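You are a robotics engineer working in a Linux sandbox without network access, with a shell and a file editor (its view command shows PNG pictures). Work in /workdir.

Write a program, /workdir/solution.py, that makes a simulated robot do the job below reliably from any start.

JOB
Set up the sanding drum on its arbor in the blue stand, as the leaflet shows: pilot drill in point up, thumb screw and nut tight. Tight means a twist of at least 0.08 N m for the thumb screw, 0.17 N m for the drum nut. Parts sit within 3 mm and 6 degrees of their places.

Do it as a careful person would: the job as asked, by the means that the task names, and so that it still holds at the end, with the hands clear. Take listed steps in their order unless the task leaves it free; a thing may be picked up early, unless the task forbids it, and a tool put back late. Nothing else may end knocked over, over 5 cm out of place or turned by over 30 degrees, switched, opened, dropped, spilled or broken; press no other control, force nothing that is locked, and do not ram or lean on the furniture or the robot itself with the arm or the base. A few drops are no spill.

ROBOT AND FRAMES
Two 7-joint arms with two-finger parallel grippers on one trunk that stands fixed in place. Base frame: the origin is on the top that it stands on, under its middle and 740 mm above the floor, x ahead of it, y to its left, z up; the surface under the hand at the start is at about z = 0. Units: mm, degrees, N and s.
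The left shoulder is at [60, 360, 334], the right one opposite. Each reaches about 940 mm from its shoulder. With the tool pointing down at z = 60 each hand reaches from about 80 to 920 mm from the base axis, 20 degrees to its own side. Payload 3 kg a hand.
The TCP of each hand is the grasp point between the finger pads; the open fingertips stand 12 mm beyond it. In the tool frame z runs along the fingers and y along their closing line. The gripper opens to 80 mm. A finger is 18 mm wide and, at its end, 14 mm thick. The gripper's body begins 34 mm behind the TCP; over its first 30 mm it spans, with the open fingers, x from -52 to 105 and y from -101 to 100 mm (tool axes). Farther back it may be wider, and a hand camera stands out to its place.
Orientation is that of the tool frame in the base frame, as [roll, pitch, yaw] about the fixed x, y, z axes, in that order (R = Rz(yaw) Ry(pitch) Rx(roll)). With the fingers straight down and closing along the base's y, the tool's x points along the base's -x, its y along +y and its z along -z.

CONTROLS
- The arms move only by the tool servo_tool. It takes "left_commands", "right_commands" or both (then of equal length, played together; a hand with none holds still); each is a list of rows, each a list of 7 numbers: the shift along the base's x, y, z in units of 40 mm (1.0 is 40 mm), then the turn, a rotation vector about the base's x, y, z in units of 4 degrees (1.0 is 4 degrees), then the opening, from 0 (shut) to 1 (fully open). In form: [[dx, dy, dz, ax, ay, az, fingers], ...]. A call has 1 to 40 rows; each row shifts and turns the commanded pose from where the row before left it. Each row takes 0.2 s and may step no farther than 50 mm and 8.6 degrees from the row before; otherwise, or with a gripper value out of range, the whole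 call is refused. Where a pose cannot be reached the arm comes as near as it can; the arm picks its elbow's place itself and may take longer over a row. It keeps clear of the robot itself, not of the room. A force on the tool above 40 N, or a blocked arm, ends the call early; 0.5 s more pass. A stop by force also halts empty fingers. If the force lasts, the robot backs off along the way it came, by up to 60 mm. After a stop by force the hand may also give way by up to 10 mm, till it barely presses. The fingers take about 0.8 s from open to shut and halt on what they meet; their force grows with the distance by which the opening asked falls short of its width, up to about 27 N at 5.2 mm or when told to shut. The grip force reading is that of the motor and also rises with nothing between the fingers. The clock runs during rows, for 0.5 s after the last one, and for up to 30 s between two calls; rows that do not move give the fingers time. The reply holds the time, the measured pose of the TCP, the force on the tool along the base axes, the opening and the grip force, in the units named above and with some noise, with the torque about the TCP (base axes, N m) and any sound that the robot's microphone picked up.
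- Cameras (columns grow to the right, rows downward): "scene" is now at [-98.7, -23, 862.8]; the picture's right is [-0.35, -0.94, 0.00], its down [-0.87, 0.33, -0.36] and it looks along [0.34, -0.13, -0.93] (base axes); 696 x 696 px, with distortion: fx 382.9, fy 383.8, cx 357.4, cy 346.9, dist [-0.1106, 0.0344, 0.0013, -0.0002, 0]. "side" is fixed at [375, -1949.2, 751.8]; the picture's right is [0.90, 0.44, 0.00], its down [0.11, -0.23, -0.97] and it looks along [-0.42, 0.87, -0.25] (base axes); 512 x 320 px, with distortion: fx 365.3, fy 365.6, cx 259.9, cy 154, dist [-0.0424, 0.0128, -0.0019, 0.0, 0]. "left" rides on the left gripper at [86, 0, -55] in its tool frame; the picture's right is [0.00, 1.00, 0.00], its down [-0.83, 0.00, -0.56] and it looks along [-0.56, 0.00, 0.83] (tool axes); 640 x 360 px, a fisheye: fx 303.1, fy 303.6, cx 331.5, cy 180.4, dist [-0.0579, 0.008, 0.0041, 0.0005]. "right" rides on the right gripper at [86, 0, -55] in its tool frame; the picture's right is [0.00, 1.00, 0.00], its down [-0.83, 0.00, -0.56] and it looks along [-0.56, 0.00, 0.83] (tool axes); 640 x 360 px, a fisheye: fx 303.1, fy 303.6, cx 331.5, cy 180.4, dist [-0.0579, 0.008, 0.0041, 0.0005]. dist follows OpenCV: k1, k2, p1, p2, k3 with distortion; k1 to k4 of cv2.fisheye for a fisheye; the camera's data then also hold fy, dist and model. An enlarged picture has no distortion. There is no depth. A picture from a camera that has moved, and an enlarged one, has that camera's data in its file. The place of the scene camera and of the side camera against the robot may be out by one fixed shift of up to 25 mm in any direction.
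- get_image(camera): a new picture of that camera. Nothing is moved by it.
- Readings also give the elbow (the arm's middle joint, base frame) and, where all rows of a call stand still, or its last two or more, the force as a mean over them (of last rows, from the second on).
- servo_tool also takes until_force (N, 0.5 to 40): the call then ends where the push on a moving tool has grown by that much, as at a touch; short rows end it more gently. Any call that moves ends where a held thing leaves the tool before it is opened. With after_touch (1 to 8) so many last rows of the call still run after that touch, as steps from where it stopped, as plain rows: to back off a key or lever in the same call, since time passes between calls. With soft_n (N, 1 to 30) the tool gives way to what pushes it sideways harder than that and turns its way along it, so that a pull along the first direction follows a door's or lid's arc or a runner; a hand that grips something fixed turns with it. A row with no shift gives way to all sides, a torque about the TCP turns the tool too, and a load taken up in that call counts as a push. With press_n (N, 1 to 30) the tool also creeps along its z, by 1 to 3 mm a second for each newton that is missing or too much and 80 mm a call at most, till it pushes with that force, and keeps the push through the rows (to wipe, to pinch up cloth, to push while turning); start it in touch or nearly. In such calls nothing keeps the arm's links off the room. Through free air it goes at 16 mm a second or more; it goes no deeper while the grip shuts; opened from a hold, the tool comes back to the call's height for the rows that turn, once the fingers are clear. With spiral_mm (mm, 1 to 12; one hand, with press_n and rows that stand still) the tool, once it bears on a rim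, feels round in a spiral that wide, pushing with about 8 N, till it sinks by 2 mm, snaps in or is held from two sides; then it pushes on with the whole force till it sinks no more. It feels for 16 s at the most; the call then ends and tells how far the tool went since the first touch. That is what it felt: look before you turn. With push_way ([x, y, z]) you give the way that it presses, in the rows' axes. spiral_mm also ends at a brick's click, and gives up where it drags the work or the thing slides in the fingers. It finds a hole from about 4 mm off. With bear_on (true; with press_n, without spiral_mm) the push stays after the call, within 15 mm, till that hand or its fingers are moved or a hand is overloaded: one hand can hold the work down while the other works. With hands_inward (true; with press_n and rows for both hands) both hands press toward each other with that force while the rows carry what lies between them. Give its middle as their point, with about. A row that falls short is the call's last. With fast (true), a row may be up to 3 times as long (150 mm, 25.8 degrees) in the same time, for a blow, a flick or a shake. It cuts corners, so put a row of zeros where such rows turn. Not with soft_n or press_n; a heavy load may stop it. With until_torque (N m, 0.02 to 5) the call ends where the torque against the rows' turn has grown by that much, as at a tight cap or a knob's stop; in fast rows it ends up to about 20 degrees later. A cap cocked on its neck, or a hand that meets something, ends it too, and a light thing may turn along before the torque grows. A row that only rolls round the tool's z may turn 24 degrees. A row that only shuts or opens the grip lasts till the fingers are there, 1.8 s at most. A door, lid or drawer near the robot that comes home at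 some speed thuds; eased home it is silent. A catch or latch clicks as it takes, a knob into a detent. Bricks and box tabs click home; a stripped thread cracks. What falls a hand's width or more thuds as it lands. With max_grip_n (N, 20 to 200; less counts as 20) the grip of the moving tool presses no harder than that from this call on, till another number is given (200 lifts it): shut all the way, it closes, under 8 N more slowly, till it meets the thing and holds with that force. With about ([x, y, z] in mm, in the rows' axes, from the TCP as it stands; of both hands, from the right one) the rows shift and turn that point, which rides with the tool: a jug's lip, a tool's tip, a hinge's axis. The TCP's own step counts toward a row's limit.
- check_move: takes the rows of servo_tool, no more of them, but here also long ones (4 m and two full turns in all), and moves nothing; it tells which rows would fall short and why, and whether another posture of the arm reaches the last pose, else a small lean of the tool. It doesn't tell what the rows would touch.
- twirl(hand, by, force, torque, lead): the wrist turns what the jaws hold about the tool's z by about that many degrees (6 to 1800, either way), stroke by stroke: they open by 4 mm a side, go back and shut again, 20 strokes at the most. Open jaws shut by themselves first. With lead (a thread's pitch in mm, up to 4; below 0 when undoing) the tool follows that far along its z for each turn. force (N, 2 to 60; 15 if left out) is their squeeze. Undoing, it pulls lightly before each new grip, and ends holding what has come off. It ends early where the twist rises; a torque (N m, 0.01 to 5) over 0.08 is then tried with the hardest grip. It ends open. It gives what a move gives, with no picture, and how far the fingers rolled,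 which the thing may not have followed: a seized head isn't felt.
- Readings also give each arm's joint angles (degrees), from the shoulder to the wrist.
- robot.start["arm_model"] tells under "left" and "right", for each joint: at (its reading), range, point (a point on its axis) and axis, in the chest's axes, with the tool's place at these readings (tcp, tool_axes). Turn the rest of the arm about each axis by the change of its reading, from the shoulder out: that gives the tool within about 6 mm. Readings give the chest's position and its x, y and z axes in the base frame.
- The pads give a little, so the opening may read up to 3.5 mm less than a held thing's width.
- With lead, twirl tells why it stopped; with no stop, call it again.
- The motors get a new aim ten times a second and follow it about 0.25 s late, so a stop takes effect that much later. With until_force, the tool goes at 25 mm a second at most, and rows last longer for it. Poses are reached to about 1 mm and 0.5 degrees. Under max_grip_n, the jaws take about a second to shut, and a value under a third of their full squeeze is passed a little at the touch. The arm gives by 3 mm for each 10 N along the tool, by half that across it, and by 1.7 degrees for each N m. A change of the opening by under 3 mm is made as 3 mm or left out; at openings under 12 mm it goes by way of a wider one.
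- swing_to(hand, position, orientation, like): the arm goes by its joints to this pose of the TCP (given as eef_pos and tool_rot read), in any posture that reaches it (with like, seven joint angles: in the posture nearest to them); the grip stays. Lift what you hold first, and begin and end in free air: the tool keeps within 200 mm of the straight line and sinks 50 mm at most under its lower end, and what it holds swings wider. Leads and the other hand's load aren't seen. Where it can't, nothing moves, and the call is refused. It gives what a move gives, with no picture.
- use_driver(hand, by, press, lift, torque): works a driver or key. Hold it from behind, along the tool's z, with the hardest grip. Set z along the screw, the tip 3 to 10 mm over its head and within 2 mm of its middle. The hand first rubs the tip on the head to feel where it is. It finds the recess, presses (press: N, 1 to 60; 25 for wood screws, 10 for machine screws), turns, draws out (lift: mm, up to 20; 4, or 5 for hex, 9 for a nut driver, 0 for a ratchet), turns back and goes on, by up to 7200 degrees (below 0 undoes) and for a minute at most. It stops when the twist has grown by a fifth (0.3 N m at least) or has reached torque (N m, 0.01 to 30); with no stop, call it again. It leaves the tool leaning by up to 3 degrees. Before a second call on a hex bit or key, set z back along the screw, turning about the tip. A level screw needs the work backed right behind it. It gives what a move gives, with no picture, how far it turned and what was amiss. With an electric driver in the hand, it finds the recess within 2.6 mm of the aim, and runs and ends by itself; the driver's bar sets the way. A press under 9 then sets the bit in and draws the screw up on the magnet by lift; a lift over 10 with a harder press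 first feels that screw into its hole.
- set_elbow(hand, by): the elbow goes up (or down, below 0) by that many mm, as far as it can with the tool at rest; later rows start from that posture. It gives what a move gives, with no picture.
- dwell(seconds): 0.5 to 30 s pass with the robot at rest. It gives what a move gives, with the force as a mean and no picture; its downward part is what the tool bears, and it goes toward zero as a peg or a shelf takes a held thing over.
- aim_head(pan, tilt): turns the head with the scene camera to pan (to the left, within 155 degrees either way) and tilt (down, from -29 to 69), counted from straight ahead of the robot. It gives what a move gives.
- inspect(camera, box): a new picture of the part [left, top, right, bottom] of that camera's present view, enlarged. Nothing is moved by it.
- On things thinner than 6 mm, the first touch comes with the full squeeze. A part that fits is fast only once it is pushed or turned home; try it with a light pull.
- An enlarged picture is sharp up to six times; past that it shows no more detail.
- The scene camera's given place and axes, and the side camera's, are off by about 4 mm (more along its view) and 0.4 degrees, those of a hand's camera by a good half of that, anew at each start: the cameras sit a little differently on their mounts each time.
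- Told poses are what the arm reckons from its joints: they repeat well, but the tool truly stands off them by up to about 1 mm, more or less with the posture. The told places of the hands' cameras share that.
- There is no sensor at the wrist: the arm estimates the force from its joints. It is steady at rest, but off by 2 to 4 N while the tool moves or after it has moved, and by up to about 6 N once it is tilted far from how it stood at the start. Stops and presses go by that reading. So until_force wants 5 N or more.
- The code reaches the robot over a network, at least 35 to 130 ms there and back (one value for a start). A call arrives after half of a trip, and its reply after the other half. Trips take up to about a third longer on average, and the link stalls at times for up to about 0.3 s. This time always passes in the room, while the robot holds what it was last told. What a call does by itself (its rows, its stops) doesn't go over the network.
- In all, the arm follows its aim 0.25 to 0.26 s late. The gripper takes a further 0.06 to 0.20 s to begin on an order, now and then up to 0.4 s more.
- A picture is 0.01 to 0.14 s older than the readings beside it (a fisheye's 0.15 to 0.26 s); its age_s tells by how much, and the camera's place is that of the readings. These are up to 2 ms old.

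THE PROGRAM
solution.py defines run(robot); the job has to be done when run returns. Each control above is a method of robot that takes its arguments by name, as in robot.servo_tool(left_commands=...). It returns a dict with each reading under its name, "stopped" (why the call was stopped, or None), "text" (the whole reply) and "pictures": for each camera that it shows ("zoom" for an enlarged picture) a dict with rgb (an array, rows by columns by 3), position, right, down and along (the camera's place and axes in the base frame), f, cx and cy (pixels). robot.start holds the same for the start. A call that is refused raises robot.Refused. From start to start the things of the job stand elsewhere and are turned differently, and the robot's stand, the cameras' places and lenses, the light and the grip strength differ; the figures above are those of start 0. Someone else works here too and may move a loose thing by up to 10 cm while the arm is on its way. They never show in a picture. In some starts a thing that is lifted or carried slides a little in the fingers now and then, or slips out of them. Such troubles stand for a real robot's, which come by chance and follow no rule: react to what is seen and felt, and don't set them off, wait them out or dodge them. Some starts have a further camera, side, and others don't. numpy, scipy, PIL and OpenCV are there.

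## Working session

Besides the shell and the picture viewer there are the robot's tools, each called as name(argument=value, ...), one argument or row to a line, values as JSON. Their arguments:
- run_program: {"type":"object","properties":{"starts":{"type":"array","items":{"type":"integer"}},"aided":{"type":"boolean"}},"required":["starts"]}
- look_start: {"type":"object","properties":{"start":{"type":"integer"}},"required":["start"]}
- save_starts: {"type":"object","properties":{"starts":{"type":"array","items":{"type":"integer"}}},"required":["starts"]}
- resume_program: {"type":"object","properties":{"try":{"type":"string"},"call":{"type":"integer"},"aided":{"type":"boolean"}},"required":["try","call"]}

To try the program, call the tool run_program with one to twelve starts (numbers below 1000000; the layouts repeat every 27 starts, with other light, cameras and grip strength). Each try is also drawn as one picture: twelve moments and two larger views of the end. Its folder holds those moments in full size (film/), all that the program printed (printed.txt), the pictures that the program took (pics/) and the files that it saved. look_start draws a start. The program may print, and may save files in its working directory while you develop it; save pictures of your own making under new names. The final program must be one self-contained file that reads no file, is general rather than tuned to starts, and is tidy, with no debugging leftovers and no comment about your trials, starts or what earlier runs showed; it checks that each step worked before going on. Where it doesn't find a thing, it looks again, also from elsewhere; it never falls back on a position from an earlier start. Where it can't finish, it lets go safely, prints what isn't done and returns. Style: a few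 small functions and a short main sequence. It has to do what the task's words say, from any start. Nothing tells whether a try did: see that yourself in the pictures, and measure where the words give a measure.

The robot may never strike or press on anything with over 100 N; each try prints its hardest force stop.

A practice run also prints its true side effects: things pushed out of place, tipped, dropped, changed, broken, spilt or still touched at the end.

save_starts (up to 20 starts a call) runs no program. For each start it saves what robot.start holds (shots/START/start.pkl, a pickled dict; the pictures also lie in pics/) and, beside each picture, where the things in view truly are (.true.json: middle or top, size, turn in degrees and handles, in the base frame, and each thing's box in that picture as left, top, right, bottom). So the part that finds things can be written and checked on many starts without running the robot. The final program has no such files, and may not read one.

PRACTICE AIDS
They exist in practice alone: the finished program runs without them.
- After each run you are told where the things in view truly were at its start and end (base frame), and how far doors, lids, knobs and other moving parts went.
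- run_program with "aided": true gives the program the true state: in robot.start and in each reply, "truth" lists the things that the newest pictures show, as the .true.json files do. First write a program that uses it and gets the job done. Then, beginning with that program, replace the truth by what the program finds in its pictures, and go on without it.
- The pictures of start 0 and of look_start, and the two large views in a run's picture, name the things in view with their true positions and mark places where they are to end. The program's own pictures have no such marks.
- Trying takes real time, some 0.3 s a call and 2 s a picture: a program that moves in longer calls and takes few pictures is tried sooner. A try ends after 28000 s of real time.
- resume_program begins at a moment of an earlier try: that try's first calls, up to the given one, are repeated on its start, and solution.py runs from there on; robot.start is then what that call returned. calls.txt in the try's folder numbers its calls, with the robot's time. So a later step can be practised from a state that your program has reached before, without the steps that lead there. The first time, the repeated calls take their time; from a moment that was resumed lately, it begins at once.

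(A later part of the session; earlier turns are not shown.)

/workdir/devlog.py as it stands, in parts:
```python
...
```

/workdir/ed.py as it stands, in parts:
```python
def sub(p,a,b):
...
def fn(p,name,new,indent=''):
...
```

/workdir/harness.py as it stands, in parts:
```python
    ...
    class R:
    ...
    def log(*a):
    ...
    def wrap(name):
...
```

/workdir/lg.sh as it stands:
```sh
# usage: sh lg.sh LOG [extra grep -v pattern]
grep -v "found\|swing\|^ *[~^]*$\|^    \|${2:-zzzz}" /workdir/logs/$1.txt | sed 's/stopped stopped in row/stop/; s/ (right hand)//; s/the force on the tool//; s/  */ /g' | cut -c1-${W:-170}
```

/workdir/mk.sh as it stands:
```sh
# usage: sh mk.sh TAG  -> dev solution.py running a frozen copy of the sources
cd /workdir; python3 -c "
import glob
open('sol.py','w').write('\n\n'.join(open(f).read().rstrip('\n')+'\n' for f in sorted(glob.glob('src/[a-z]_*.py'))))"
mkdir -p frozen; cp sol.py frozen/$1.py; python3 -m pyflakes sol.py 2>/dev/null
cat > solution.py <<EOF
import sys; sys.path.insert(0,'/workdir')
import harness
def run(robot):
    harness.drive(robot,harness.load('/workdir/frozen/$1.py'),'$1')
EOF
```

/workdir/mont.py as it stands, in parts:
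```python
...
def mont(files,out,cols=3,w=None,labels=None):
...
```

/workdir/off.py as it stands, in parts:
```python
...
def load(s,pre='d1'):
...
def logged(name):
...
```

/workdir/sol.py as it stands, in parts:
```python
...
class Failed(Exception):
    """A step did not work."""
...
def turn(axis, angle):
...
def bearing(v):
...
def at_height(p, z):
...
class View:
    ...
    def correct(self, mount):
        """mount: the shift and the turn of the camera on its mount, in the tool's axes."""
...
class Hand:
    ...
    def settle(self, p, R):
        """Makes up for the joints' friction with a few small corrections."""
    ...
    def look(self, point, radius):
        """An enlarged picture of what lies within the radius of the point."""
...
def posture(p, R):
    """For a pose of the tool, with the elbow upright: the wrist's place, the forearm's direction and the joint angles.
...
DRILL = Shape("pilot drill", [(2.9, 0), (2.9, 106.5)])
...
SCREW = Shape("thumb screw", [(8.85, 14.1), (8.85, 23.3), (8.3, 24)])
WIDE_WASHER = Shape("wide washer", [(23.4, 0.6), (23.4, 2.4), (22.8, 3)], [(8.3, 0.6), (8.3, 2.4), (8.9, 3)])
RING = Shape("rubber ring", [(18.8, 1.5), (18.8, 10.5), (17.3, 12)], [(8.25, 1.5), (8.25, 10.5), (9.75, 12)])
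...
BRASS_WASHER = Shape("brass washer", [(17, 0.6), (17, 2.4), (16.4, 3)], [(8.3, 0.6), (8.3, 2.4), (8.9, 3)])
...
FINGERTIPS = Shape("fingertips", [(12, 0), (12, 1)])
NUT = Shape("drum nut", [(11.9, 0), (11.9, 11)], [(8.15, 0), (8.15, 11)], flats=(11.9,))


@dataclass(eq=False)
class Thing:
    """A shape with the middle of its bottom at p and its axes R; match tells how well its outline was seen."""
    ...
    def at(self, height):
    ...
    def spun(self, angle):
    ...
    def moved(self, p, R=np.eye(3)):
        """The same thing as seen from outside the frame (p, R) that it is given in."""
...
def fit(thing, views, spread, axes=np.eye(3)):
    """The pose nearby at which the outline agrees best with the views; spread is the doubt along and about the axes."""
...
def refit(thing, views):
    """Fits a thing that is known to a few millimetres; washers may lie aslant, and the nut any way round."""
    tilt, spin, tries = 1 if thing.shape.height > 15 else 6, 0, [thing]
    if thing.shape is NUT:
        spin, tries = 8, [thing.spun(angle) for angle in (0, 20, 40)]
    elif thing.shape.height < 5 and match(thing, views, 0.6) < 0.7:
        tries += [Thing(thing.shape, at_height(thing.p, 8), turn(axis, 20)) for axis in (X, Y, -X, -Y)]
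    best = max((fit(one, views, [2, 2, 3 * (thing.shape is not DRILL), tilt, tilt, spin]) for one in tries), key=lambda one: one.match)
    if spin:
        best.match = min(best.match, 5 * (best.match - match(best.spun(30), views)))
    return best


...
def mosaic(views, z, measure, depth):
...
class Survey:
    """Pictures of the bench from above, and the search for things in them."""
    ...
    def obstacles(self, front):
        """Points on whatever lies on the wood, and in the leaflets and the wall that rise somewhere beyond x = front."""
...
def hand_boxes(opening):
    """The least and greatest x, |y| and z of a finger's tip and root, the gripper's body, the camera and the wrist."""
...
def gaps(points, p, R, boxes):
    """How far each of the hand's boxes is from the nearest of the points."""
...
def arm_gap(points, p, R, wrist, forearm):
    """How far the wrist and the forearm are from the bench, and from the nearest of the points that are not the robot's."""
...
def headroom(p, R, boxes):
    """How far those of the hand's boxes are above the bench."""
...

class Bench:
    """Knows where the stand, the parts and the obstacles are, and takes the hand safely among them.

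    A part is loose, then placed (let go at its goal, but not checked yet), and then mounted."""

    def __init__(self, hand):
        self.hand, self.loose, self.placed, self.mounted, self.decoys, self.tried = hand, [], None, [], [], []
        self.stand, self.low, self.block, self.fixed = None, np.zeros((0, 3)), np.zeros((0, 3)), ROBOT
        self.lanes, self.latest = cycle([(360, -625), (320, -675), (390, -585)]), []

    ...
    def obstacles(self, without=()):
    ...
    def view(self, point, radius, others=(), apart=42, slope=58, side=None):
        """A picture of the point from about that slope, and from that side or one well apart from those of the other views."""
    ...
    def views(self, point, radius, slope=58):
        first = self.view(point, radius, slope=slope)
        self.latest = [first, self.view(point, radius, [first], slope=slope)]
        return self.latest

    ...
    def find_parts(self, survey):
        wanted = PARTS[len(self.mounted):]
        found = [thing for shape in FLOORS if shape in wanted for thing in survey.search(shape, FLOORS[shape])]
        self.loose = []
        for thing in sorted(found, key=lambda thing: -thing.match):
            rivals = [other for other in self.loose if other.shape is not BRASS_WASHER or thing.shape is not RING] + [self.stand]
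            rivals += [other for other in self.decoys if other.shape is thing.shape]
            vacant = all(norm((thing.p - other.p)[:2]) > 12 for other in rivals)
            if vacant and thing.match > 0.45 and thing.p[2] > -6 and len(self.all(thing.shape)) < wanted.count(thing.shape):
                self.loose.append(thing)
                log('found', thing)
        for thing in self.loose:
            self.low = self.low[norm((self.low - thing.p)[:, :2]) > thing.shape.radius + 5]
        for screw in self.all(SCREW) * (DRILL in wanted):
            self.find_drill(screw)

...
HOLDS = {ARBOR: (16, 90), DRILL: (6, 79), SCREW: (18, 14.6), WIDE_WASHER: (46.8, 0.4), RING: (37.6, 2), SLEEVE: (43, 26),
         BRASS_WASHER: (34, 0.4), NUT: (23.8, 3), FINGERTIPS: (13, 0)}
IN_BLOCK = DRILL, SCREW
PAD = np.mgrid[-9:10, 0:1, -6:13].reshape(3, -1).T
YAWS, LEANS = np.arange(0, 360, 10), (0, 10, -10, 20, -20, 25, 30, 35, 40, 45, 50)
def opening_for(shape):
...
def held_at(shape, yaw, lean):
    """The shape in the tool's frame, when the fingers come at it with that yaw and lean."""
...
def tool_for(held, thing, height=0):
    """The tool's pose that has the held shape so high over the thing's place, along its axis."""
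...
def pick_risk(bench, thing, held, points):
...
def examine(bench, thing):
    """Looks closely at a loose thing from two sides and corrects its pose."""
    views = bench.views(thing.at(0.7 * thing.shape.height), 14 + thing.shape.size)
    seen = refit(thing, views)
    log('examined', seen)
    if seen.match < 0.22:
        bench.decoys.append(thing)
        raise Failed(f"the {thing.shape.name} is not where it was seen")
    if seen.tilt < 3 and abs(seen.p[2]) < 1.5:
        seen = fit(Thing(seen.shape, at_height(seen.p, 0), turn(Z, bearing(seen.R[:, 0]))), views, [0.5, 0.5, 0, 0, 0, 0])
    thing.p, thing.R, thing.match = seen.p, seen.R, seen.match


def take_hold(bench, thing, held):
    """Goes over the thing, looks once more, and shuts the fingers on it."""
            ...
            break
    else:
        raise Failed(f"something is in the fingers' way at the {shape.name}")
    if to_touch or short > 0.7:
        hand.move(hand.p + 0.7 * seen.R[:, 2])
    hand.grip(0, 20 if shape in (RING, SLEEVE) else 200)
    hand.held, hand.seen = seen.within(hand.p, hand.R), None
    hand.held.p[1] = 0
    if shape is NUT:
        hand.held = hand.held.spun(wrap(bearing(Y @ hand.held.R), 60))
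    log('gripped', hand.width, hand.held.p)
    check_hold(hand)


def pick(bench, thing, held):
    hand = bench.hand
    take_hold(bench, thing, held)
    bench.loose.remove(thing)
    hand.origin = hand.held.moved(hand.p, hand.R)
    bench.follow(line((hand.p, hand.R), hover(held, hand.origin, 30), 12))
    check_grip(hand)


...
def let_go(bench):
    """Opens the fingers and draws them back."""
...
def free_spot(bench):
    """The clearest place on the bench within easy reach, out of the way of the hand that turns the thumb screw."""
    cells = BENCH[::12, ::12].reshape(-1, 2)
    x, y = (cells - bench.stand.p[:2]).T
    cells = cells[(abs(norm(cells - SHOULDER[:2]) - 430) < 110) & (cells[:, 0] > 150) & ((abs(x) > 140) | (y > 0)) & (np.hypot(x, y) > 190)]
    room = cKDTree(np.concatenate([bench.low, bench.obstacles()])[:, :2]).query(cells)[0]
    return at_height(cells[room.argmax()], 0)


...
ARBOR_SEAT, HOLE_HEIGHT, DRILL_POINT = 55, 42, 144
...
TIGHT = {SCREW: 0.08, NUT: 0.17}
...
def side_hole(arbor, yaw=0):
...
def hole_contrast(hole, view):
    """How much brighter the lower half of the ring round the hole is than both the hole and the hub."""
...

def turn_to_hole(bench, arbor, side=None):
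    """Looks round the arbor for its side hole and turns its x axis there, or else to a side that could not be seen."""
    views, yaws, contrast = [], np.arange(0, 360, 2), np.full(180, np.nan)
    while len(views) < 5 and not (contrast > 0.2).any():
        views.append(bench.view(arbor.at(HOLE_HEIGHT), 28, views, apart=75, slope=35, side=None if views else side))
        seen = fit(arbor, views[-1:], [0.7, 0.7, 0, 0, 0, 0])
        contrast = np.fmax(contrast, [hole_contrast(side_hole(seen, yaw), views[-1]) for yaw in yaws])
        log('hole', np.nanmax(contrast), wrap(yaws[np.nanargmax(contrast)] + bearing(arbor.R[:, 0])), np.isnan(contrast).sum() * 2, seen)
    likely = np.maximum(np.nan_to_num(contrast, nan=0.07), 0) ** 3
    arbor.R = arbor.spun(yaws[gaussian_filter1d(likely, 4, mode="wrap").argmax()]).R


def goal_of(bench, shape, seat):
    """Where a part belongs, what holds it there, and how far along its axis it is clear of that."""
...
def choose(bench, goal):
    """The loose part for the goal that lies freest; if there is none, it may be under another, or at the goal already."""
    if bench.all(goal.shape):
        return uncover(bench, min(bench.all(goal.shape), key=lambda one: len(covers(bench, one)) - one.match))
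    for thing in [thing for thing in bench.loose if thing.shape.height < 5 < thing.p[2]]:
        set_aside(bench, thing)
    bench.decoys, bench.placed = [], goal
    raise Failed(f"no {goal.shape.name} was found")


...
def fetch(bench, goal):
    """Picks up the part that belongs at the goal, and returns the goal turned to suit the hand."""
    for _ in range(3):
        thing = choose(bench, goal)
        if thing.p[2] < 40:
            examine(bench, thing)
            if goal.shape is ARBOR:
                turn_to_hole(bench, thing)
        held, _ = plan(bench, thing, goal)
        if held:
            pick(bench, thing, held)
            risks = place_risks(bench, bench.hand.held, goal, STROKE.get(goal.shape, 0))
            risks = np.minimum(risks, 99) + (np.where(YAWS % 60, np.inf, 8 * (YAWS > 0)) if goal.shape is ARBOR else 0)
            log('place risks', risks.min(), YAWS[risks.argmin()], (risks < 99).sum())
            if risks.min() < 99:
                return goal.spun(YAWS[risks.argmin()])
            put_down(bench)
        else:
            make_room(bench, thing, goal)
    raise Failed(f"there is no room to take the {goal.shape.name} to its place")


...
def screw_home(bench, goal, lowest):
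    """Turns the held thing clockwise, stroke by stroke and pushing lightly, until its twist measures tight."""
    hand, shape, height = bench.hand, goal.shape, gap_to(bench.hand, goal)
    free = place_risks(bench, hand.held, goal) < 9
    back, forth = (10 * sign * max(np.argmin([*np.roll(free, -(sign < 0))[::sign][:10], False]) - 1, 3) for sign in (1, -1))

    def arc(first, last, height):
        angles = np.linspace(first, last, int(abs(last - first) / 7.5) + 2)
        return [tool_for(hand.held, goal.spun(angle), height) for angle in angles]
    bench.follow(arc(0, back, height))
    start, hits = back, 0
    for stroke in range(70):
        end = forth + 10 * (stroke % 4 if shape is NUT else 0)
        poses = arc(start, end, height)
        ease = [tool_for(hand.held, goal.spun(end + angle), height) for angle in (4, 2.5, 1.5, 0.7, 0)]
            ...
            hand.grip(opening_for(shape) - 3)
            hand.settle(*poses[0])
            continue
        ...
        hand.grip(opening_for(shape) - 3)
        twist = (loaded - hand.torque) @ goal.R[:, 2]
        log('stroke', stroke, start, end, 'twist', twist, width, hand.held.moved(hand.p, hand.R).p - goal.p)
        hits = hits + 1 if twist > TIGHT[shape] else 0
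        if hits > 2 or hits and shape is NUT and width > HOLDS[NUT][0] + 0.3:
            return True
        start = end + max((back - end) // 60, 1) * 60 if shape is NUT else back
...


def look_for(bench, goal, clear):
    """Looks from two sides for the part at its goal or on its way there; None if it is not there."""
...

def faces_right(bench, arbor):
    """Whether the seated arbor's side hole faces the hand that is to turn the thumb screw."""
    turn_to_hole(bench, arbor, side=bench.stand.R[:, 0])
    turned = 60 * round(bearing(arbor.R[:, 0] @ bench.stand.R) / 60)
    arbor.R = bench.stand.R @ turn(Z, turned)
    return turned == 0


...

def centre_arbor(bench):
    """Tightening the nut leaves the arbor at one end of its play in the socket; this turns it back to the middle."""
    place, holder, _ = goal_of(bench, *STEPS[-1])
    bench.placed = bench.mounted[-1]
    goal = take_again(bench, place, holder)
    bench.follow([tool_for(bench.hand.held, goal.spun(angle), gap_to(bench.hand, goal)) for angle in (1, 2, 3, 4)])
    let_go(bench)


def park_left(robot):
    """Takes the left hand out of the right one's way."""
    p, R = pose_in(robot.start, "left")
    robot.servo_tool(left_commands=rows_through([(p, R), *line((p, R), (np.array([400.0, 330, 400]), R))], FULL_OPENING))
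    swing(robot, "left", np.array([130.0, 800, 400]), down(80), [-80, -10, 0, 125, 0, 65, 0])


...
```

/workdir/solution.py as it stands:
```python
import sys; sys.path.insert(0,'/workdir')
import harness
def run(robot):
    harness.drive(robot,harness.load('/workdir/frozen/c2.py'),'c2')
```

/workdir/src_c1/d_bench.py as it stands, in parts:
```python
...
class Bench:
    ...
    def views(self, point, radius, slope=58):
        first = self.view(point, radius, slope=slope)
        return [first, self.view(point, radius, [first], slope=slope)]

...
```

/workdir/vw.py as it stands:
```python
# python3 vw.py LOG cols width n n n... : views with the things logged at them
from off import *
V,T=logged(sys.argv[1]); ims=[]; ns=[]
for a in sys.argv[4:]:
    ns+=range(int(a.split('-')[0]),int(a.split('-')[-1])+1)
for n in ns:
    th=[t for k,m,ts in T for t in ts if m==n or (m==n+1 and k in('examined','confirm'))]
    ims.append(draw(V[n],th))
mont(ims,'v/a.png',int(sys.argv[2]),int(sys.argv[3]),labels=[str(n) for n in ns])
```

View /workdir/v/a.png

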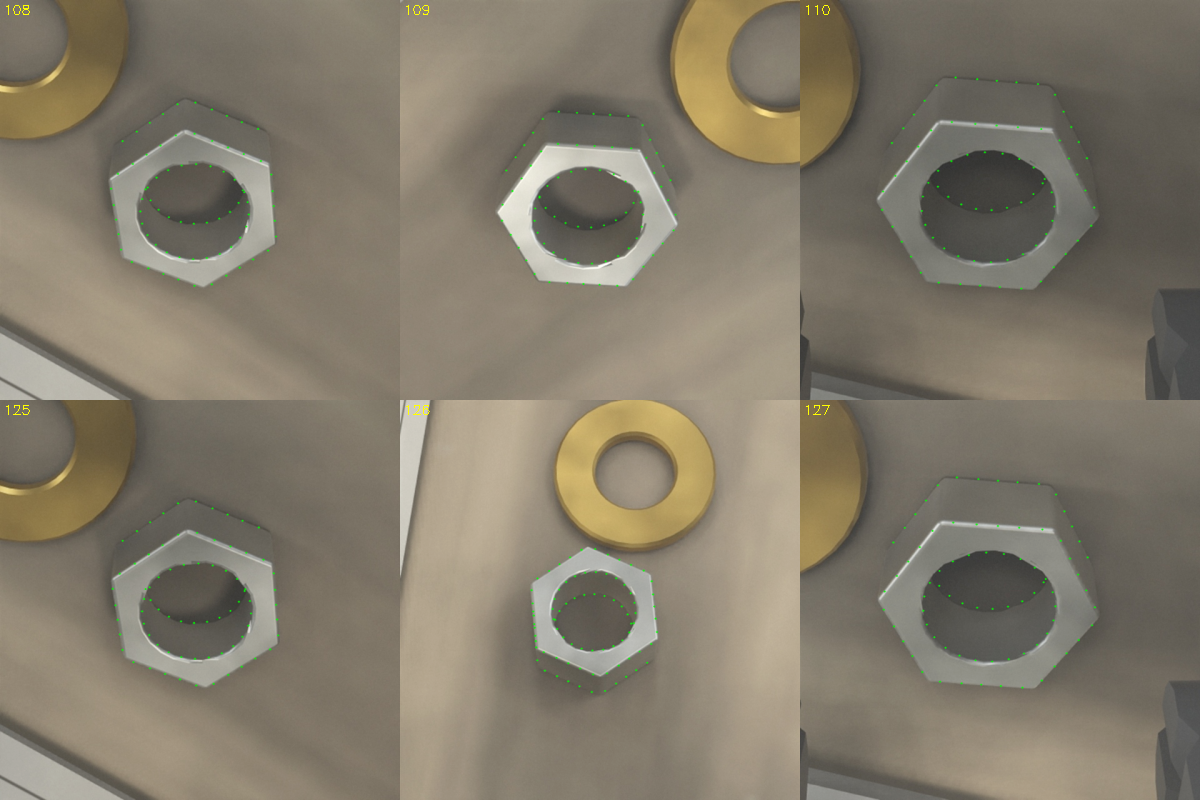

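```bash
cd /workdir && ls logs | grep "c2_7.*state"; grep found logs/c2_7.txt | head -10 | cut -c1-120; cat > st.py <<'EOF'
"offline: load a bench checkpoint"
from off import *
import sol,sys
sys.modules['sol']=sol
def state(name):
    b=pickle.load(open(f'/workdir/logs/{name}.state','rb')); shapes={s.name:s for s in vars(sol).values() if isinstance(s,Shape)}
    for t in b.loose+b.mounted+b.decoys+[b.stand]: t.shape=DRILL if t in b.loose and t.shape.name=='pilot drill' else shapes[t.shape.name]
    return b
def why(b,t,n=3):
    P=b.obstacles([t]); rows=[]; sh=t.shape; o=opening_for(sh); B=hand_boxes(o)
    for lean in LEANS:
        for yaw in range(0,360,5):
            h=held_at(sh,yaw,lean); p,R=tool_for(h,t); g=gaps(P,p,R,B)+[8,8,0,0,0]; w,f,j=posture(p,R); r=np.r_[g,headroom(p,R,B[2:])+5,arm_gap(P,p,R,w,f)]
            rows.append((min(r.min()-8.5,(170.5-j[3])*3,j[5]-5,(145-abs(j[6]+45)),10*(headroom(p,R,B[:1])+.2)),lean,yaw,r.round(),np.round(j),round(headroom(p,R,B[:1]),1),h))
    rows.sort(key=lambda r:-r[0]); print(sh.name,t.p,round(t.tilt,1),'n>0',sum(r[0]>0 for r in rows))
    for r in rows[:n]: print('   ',round(r[0],1),*r[1:-1],round(pick_risk(b,t,r[-1],P),1))
EOF
python3 - <<'EOF'
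import sys; sys.argv=['x.py']
from st import *
b=state('c2_7_c45')
for t in b.loose:
    if t.shape in (BRASS_WASHER,RING,WIDE_WASHER): why(b,t)
EOF
```

```text
c2_7_c45.state
48s c39 v17 found <washer [137.7  65.8  -0.7] t1.2 m0.89 err[ 0.7  0.8 -1.2] T(t0 y157)>
48s c39 v17 found <screw [205.4 -38.7  20.3] t0.1 m0.87 err[ 0.3  1.3 -1.7] T(t0 y90)>
48s c39 v17 found <sleeve [ 389.6 -437.    -1.7] t0.4 m0.86 err[ 0.4  0.1 -1.7] T(t0 y27)>
48s c39 v17 found <nut [ 317.7 -359.5   -2.1] t5.7 m0.84 err[ 0.1  1.1 -2.6] T(t0 y174)>
48s c39 v17 found <washer [301.1  96.4   4.5] t15.8 m0.79 err[-0.3  0.4 -2. ] T(t16 y82)>
48s c39 v17 found <ring [ 269.4 -358.2   -2.1] t1.9 m0.76 err[ 0.5  0.7 -2.1] T(t0 y-89)>
48s c39 v17 found <ring [ 197.9 -345.4   -1.8] t3.7 m0.74 err[ 1.3  0.5 -1.8] T(t0 y131)>
48s c39 v17 found <ring [ 287.1 -266.    -1.6] t1.7 m0.72 err[ 0.3  0.  -1.6] T(t0 y-37)>
48s c39 v17 found <arbor [330.6 -80.   -1.8] t0.1 m0.66 err[-0.3  0.9 -1.8] T(t0 y160)>
84s c45 v19 found <drill [205.5  10.1   4. ] t0.2 m0.42 err[0.3 0.1 0. ] T(t0 y90)>
brass washer [137.74  65.8   -0.71] 1.2 n>0 0
    -2.4 -10 195 [40. 31. 10.  7. 18. 42. 57.] [  78.   25.    0.  145.   13.   39. -127.] -0.4 inf
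    -2.7 -10 200 [37. 28.  6.  8. 22. 42. 57.] [  78.   25.    0.  144.   12.   40. -131.] -0.4 inf
    -3.1 -10 190 [43. 35. 11.  7. 13. 42. 57.] [  78.   25.    0.  145.   14.   39. -123.] -0.5 inf
wide washer [301.1   96.36   4.54] 15.8 n>0 107
    38.2 35 350 [60. 64. 53. 52. 82. 47. 66.] [ 58.  32.   0. 126.  25.  46.  49.] 4.7 0
    37.7 35 355 [64. 68. 62. 52. 87. 46. 74.] [ 59.  33.   0. 124.  22.  48.  47.] 3.6 0
    37.2 30 355 [63. 66. 57. 46. 78. 49. 75.] [ 60.  32.   0. 126.  17.  44.  51.] 3.8 0
rubber ring [ 269.35 -358.17   -2.12] 1.9 n>0 2
    0.6 45 325 [ 21.  18.  14.  11.  18.  10. 103.] [-14.  21.   0. 157.  16.  80.  12.] -0.1 inf
    0.2 40 325 [ 22.  19.  17.  14.  27.  16. 121.] [-13.  18.   0. 161.  15.  75.  13.] -0.2 3.5
    -0.3 35 325 [ 23.  21.  20.  18.  37.  22. 138.] [-11.  16.   0. 164.  15.  70.  14.] -0.2 inf
rubber ring [ 197.87 -345.42   -1.79] 3.7 n>0 0
    -3.8 35 5 [ 45.  39.  21.   5.  54.  20. 108.] [  5.  14.   0. 171.   1.  74.  -1.] -0.5 inf
    -4.3 35 0 [ 48.  41.  22.   4.  54.  20. 112.] [  3.  14.   0. 171.   2.  74.   1.] -0.3 inf
    -4.8 35 345 [ 50.  44.  18.   4.  54.  20. 127.] [ -3.  14.   0. 172.   7.  73.   7.] -0.3 inf
rubber ring [ 287.14 -265.97   -1.62] 1.7 n>0 41
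    5.4 40 0 [ 39.  37.  18.  49.  30.  17. 115.] [ 15.  21.   0. 153.  10.  76.   9.] 0.3 7.6
    5.0 35 0 [ 39.  36.  21.  47.  50.  23. 112.] [ 16.  18.   0. 156.  10.  71.   9.] 0.3 6.3
    4.6 40 355 [ 39.  41.  17.  47.  27.  17. 119.] [ 13.  21.   0. 154.  12.  76.  11.] 0.3 7.6
```

```bash
cd /workdir && python3 - <<'EOF'
import sys; sys.argv=['x.py']
from st import *
b=state('c2_7_c45'); V,T=logged('c2_7')
ims=[]
for rng in (range(0,12),range(37,49),range(53,65)):
    vs=[V[i] for i in rng]
    for v in vs: v.correct(b.hand.mount)
    s=Survey(vs); low,tall=s.obstacles(b.stand.p[0]+110)
    im=mosaic(vs,0,lambda rgb:rgb,3).astype(np.uint8)[...,::-1].copy()
    for p in low: cv2.circle(im,(int(p[1]+800),int(p[0]+60)),1,(0,0,255),-1)
    for p in tall[tall[:,2]<25]: cv2.circle(im,(int(p[1]+800),int(p[0]+60)),4,(255,0,0),-1)
    b.low,b.fixed=low,np.concatenate([ROBOT,tall]); f=free_spot(b); print(f); cv2.circle(im,(int(f[1]+800),int(f[0]+60)),20,(0,255,0),3)
    ims.append(im[::-1,::-1].copy())
mont(ims,'v/a.png',3,520)
EOF
```

```text
[ 480. -476.    0.]
[ 480. -476.    0.]
[ 480. -476.    0.]
```

View /workdir/v/a.png

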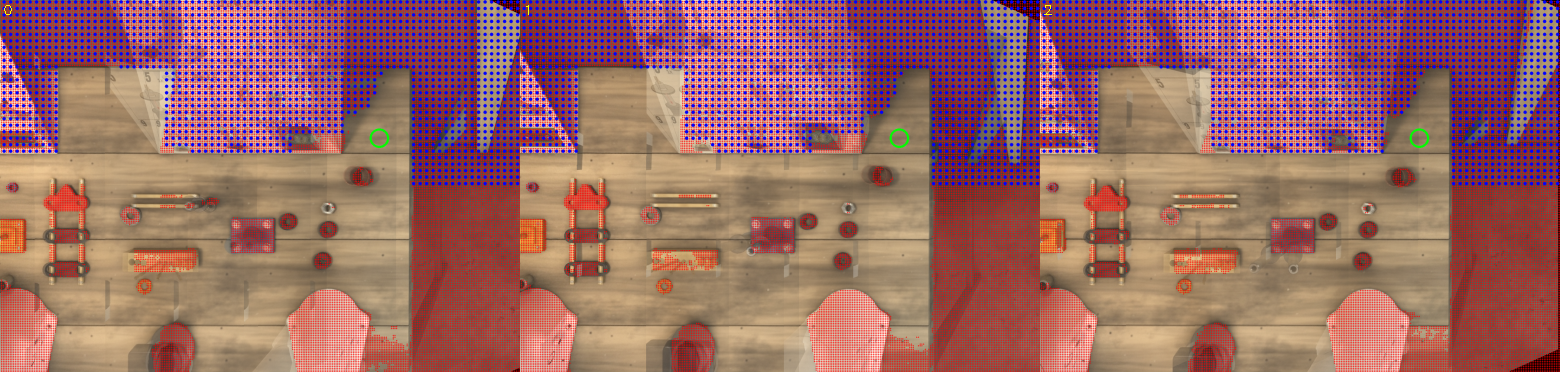

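```bash
cd /workdir && python3 - <<'EOF'
from ed import *
sub('d_bench','''                self.loose.append(thing)
                log('found', thing)''','''                self.loose.append(levelled(thing, 3.5, 7))
                log('found', thing)''')
sub('d_bench','''class Bench:
''','''def levelled(thing, height, tilt):
    """The thing set flat on the bench, if it was seen within that height and tilt of being so."""
    if abs(thing.p[2]) > height or thing.tilt > tilt:
        return thing
    return Thing(thing.shape, at_height(thing.p, 0), turn(Z, bearing(thing.R[:, 0])), thing.match)


class Bench:
''')
sub('d_bench','''        self.lanes, self.latest = cycle([(360, -625), (320, -675), (390, -585)]), []''','''        self.lanes, self.hole_seen = cycle([(360, -625), (320, -675), (390, -585)]), False''')
sub('d_bench','''        self.latest = [first, self.view(point, radius, [first], slope=slope)]
        return self.latest''','''        return [first, self.view(point, radius, [first], slope=slope)]''')
sub('e_handling','''    if seen.tilt < 3 and abs(seen.p[2]) < 1.5:
        seen = fit(Thing(seen.shape, at_height(seen.p, 0), turn(Z, bearing(seen.R[:, 0]))), views, [0.5, 0.5, 0, 0, 0, 0])
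''','''    if (flat := levelled(seen, 1.5, 3)) is not seen:
        seen = fit(flat, views, [0.5, 0.5, 0, 0, 0, 0])
''')
sub('e_handling','''    room = cKDTree(np.concatenate([bench.low, bench.obstacles()])[:, :2]).query(cells)[0]
    return at_height(cells[room.argmax()], 0)''','''    points = np.concatenate([bench.low, bench.obstacles()])
    near, tall = (cKDTree(some[:, :2]).query(cells)[0] for some in (points, points[points[:, 2] > 50]))
    return at_height(cells[np.minimum(near, 0.4 * tall).argmax()], 0)''')
sub('e_handling','''    if shape is NUT:
        hand.held = hand.held.spun''','''    if shape is NUT and is_square(hand):
        hand.held = hand.held.spun''')
fn('e_handling','check_grip','''def is_square(hand):
    """Whether the fingers lie flat on what they hold; the nut may be caught by its corners."""
    return hand.width < HOLDS[hand.held.shape][0] + 1.2


def check_grip(hand):
    shape = hand.held.shape
    if not -5 < hand.width - HOLDS[shape][0] < (4.5 if shape is NUT else 1.2):
        hand.held = None
        raise Failed(f"the {shape.name} is not between the fingers")
''')
sub('f_steps','if risks.min() < 99:','if risks.min() < 99 and is_square(bench.hand):')
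fn('f_steps','turn_to_hole','''def turn_to_hole(bench, arbor, side=None, looks=5):
    """Looks round the arbor for its side hole and turns its x axis there, or else to the side least seen; tells which."""
    views, contrast = [], np.zeros(180)
    while len(views) < looks and contrast.max() < 0.2:
        views.append(bench.view(arbor.at(HOLE_HEIGHT), 28, views, apart=75, slope=35, side=None if views else side))
        seen = fit(arbor, views[-1:], [0.7, 0.7, 0, 0, 0, 0])
        contrast = np.fmax(contrast, [hole_contrast(side_hole(seen, yaw), views[-1]) for yaw in range(0, 360, 2)])
        log('hole', contrast.max(), wrap(2 * contrast.argmax() + bearing(arbor.R[:, 0])), seen)
    unseen = np.min([abs(wrap(np.arange(0, 360, 2) - bearing((view.origin - arbor.p) @ arbor.R))) for view in views], 0)
    clear = contrast.max() >= 0.2
    arbor.R = arbor.spun(2 * gaussian_filter1d(contrast ** 3 if clear else contrast + unseen / 400, 4, mode="wrap").argmax()).R
    return clear
''')
fn('f_steps','faces_right','''def faces_right(bench, arbor):
    """Whether the seated arbor's side hole faces the hand that is to turn the thumb screw."""
    clear = turn_to_hole(bench, arbor, bench.stand.R[:, 0], 1 if bench.hole_seen else 5)
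    turned = 60 * round(bearing(arbor.R[:, 0] @ bench.stand.R) / 60) * (clear or not bench.hole_seen)
    arbor.R, bench.hole_seen = bench.stand.R @ turn(Z, turned), clear or bench.hole_seen
    return turned == 0
''')
sub('f_steps','''                turn_to_hole(bench, thing)
''','''                bench.hole_seen = turn_to_hole(bench, thing)
''')
sub('f_steps','if thing.shape.height < 5 < thing.p[2]]:','if thing.shape.height < 5 < thing.p[2] and goal.shape.height < 15]:')
fn('f_steps','centre_arbor','''def centre_arbor(bench):
    """Tightening the nut leaves the arbor at one end of its play in the socket; a grip on the thumb screw turns it back."""
    place, _, clear = goal_of(bench, SCREW, 0)
    for _ in range(3):
        seen = look_for(bench, place.moved(-1.2 * place.R[:, 1]), 3)
        if not seen:
            raise Failed("the thumb screw is not to be seen")
        log('askew', np.degrees((seen.at(19) - place.p) @ place.R[:, 1] / 22))
        if abs((seen.at(19) - place.p) @ place.R[:, 1]) < 1:
            return
        held, goal = held_at(SCREW, 0, 0), place.moved((seen.p - place.p) @ place.R[:, 2] * place.R[:, 2])
        take_hold(bench, Thing(SCREW, goal.p, goal.R), held)
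        bench.hand.settle(*tool_for(held, goal))
        let_go(bench)
''')
EOF
grep -n "latest" harness.py src/*.py; cat ed.py
```

```text
harness.py:63:            r,bench.hand.robot,l,bench.lanes=bench.hand.robot,None,bench.lanes,None; bench.latest=[]
src/a_base.py:97:    """The right hand: p, R and width are its latest readings, held is what it holds, in the tool's frame."""
def sub(p,a,b):
    p='/workdir/src/'+p+'.py'; s=open(p).read(); assert s.count(a)==1,(p,s.count(a),a); open(p,'w').write(s.replace(a,b))
def fn(p,name,new,indent=''):
    "replace a whole function"
    import re
    p='/workdir/src/'+p+'.py'; s=open(p).read()
    m=re.search(r'^'+indent+r'def '+name+r'\(.*?(?=^'+indent+r'(?:def |class |@|# ---)|^\S|\Z)' if indent else r'^def '+name+r'\(.*?\n(?=^\S|\Z)',s,re.S|re.M); assert m,name
    tail='\n'*(len(m.group(0))-len(m.group(0).rstrip('\n')))
    open(p,'w').write(s[:m.start()]+(new.strip('\n')+tail if new else '')+s[m.end():])
```

```bash
cd /workdir && python3 - <<'EOF'
from ed import *
fn('f_steps','centre_arbor','''def centre_arbor(bench):
    """Tightening the nut leaves the arbor at one end of its play in the socket; a grip on the thumb screw turns it back."""
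    hand, held, goal = bench.hand, held_at(SCREW, 0, 0), goal_of(bench, SCREW, 0)[0]
    for _ in range(3):
        take_hold(bench, goal, held)
        hand.settle(*tool_for(held, goal))
        let_go(bench)
        seen = fit(goal, [hand.look(goal.at(19), 24)], [0, 1, 0.3, 0, 0, 0], goal.R)
        log('centred', seen, (seen.p - goal.p) @ goal.R)
        if abs((seen.p - goal.p) @ goal.R[:, 1]) < 1.2:
            return
    raise Failed("the arbor stands askew in its socket")
''')
EOF
sed -i 's/; bench.latest=\[\]//' harness.py
grep "gripped\|in hand" logs/c2_0.txt | grep -n "screw\|gripped 1[67]" | cut -c1-170; grep "confirm <screw" logs/c2_0.txt logs/c2_13.txt | cut -c1-170; W=140 sh lg.sh c2_13 xxx | awk '/STEP mount thumb/{f=1} /STEP mount wide/{f=0} f'
```

```text
7:227s c133 v41 gripped 16.70 [ 0.55  0.   26.48]
8:227s c134 v42 in hand <screw [304.6   9.9  22.1] t0.5 m0.59 err[-0.4 -1.   0.1] T(t0 y90)> change 0.22 [-0.5   0.16  0.32] 0.28 0.39 0.39 w 16.70 TRUE[-0.2  0.9 14.6]
9:237s c139 v43 in hand <screw [ 352.2 -162.1   96.7] t89.8 m0.51 err[-1.2 -1.1 -0.3] T(t90 y-2)> change 1.24 [-0.32 -0.99  0.07] 0.39 0.51 0.51 w 16.90 TRUE[ 0.5  0.2 15
logs/c2_0.txt:419s c211 v46 confirm <screw [ 356.  -138.    96.8] t89.8 m0.62 err[ 0.7 -0.  -0.1] T(t90 y0)> [0.16 1.08 0.68]
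logs/c2_13.txt:462s c214 v49 confirm <screw [ 353.5 -339.    97.5] t90.0 m0.63 err[-0.9 -1.   0.5] T(t90 y174)> [-0.5  -1.73  0.81]
248s c129 v41 STEP mount thumb screw 42
257s c135 v43 examined <screw [ 304.9 -190.3 23.2] t0.4 m0.75 err[-0.1 -0.4 1.2] T(t0 y90)>
257s c135 v43 plan thumb screw 9.67 20.00
264s c138 v44 last look <screw [ 307. -191.4 23.2] t0.4 m0.52 err[ 2. -1.5 1.2] T(t0 y90)> 0.69 [ 2.11 -1.07 -0.02]
271s c143 v44 short 0.29 F [ 0.1 0.7 -1. ] M [-0.06 -0.01 -0.02]
273s c144 v44 gripped 16.40 [ 8.27 0. 28.23]
273s c145 v45 in hand <screw [ 306.9 -191.6 23.2] t0.4 m0.52 err[ 2. -1.7 1.2] T(t2 y91)> change 0.42 [-0.8 0.12 0.29] 0.20 0.40 0.41 w 16.4
275s c146 v45 place risks 0.00 190 5
285s c150 v46 in hand <screw [ 354.2 -363.6 97.3] t89.9 m0.52 err[ 1. -0.6 2.4] T(t90 y-180)> change 0.54 [-0.43 -0.41 0.2 ] 0.26 0.50 0.51 
285s c151 v47 holder <hole [ 354.6 -335.2 97.8] t90.0 m0.48 err[-0.4 -0.2 0.8] T(t0 y-94)> [-0.73 0.02 0.82]
294s c157 v47 stop 6: changed by as much as [ 353.8 -377.6 99.5] F [-1.8 -2.9 -1.2] M [ 0.23 0.07 -0.21]
294s c157 v47 slid 7.53 F [-1.8 -2.9 -1.2] M [ 0.23 0.07 -0.21]
300s c158 v47 stop 4: it sank and bears again, or is held from two [ 356. -370.9 101.6] F [-2.5 -3. -0.9] M [ 0.23 0.06 -0.25]
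300s c158 v47 twisted None 0.79
308s c161 v47 stroke 0 40 -40 twist 0.01 16.80 [ 0.29 -3.9 0.03]
318s c164 v47 stroke 1 40 -40 twist 0.05 16.80 [ 0.51 -3. -0.29]
327s c167 v47 stroke 2 40 -40 twist -0.09 17.10 [-0.44 -2.3 0.05]
336s c170 v47 stroke 3 40 -40 twist -0.03 16.40 [-0.32 -2.5 0.77]
344s c173 v47 stroke 4 40 -40 twist -0.02 16.80 [-0.5 -2.5 0.15]
353s c176 v47 stroke 5 40 -40 twist 0.06 16.40 [-1.56 -2.4 0.41]
362s c179 v47 stroke 6 40 -40 twist 0.06 16.80 [-1.41 -2.3 0.71]
372s c182 v47 stroke 7 40 -40 twist 0.07 16.80 [-0.42 -2.4 0.01]
381s c185 v47 stroke 8 40 -40 twist 0.00 16.80 [-0.39 -2.1 0.33]
390s c188 v47 stroke 9 40 -40 twist -0.06 16.40 [-0.2 -2.2 0.19]
400s c191 v47 stroke 10 40 -40 twist 0.03 16.80 [-0.02 -2.2 0.51]
409s c194 v47 stroke 11 40 -40 twist 0.07 16.40 [-0.3 -2.6 0.59]
418s c197 v47 stroke 12 40 -40 twist 0.02 16.80 [-0.27 -2.1 0.69]
427s c200 v47 stroke 13 40 -40 twist 0.22 16.40 [ 0.23 -2.39 0.89]
437s c203 v47 stroke 14 40 -40 twist 0.10 16.40 [ 0.13 -2.5 0.87]
446s c206 v47 stroke 15 40 -40 twist 0.12 16.40 [ 0.65 -2.3 1.27]
462s c214 v49 confirm <screw [ 353.5 -339. 97.5] t90.0 m0.63 err[-0.9 -1. 0.5] T(t90 y174)> [-0.5 -1.73 0.81]
```

```bash
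cd /workdir && python3 vw.py c2_13 4 380 42-45
```

```text
(no output)
```

View /workdir/v/a.png

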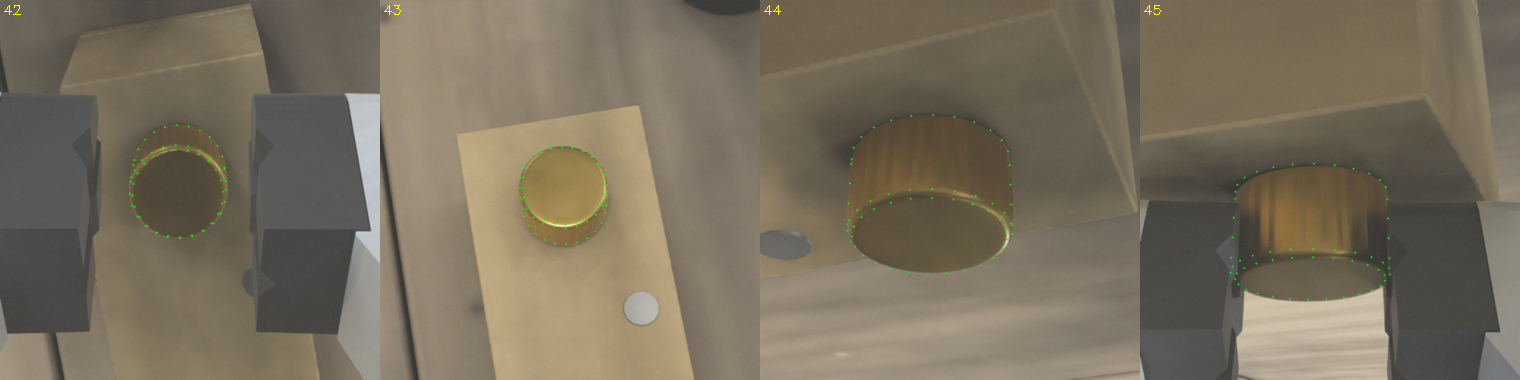

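```bash
cd /workdir && python3 - <<'EOF'
from ed import *
sub('b_shapes','3 * (thing.shape is not DRILL), tilt','3 * (thing.shape not in IN_BLOCK), tilt')
sub('b_shapes','''flats=(11.9,))
''','''flats=(11.9,))
IN_BLOCK = DRILL, SCREW
''')
sub('e_handling','IN_BLOCK = DRILL, SCREW\n','')
sub('f_steps','''    start, hits = back, 0
''','''    start, twists = back, [0, 0, 0]
''')
sub('f_steps','''        twist = (loaded - hand.torque) @ goal.R[:, 2]
        log('stroke', stroke, start, end, 'twist', twist, width, hand.held.moved(hand.p, hand.R).p - goal.p)
        hits = hits + 1 if twist > TIGHT[shape] else 0
        if hits > 2 or hits and shape is NUT and width > HOLDS[NUT][0] + 0.3:
            return True''','''        twists.append((loaded - hand.torque) @ goal.R[:, 2])
        log('stroke', stroke, start, end, 'twist', twists[-1], width, hand.held.moved(hand.p, hand.R).p - goal.p)
        if np.mean(twists[-4:]) > 1.3 * TIGHT[shape] or shape is NUT and width > HOLDS[NUT][0] + 1.4:
            return True''')
sub('f_steps','''until its twist measures tight."""''','''until its twist measures tight.

    The knob then slips between the pads, and the nut's corners force them apart, which takes twice the twist that it needs."""''')
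EOF
sh mk.sh c3
```

```text
(no output)
```

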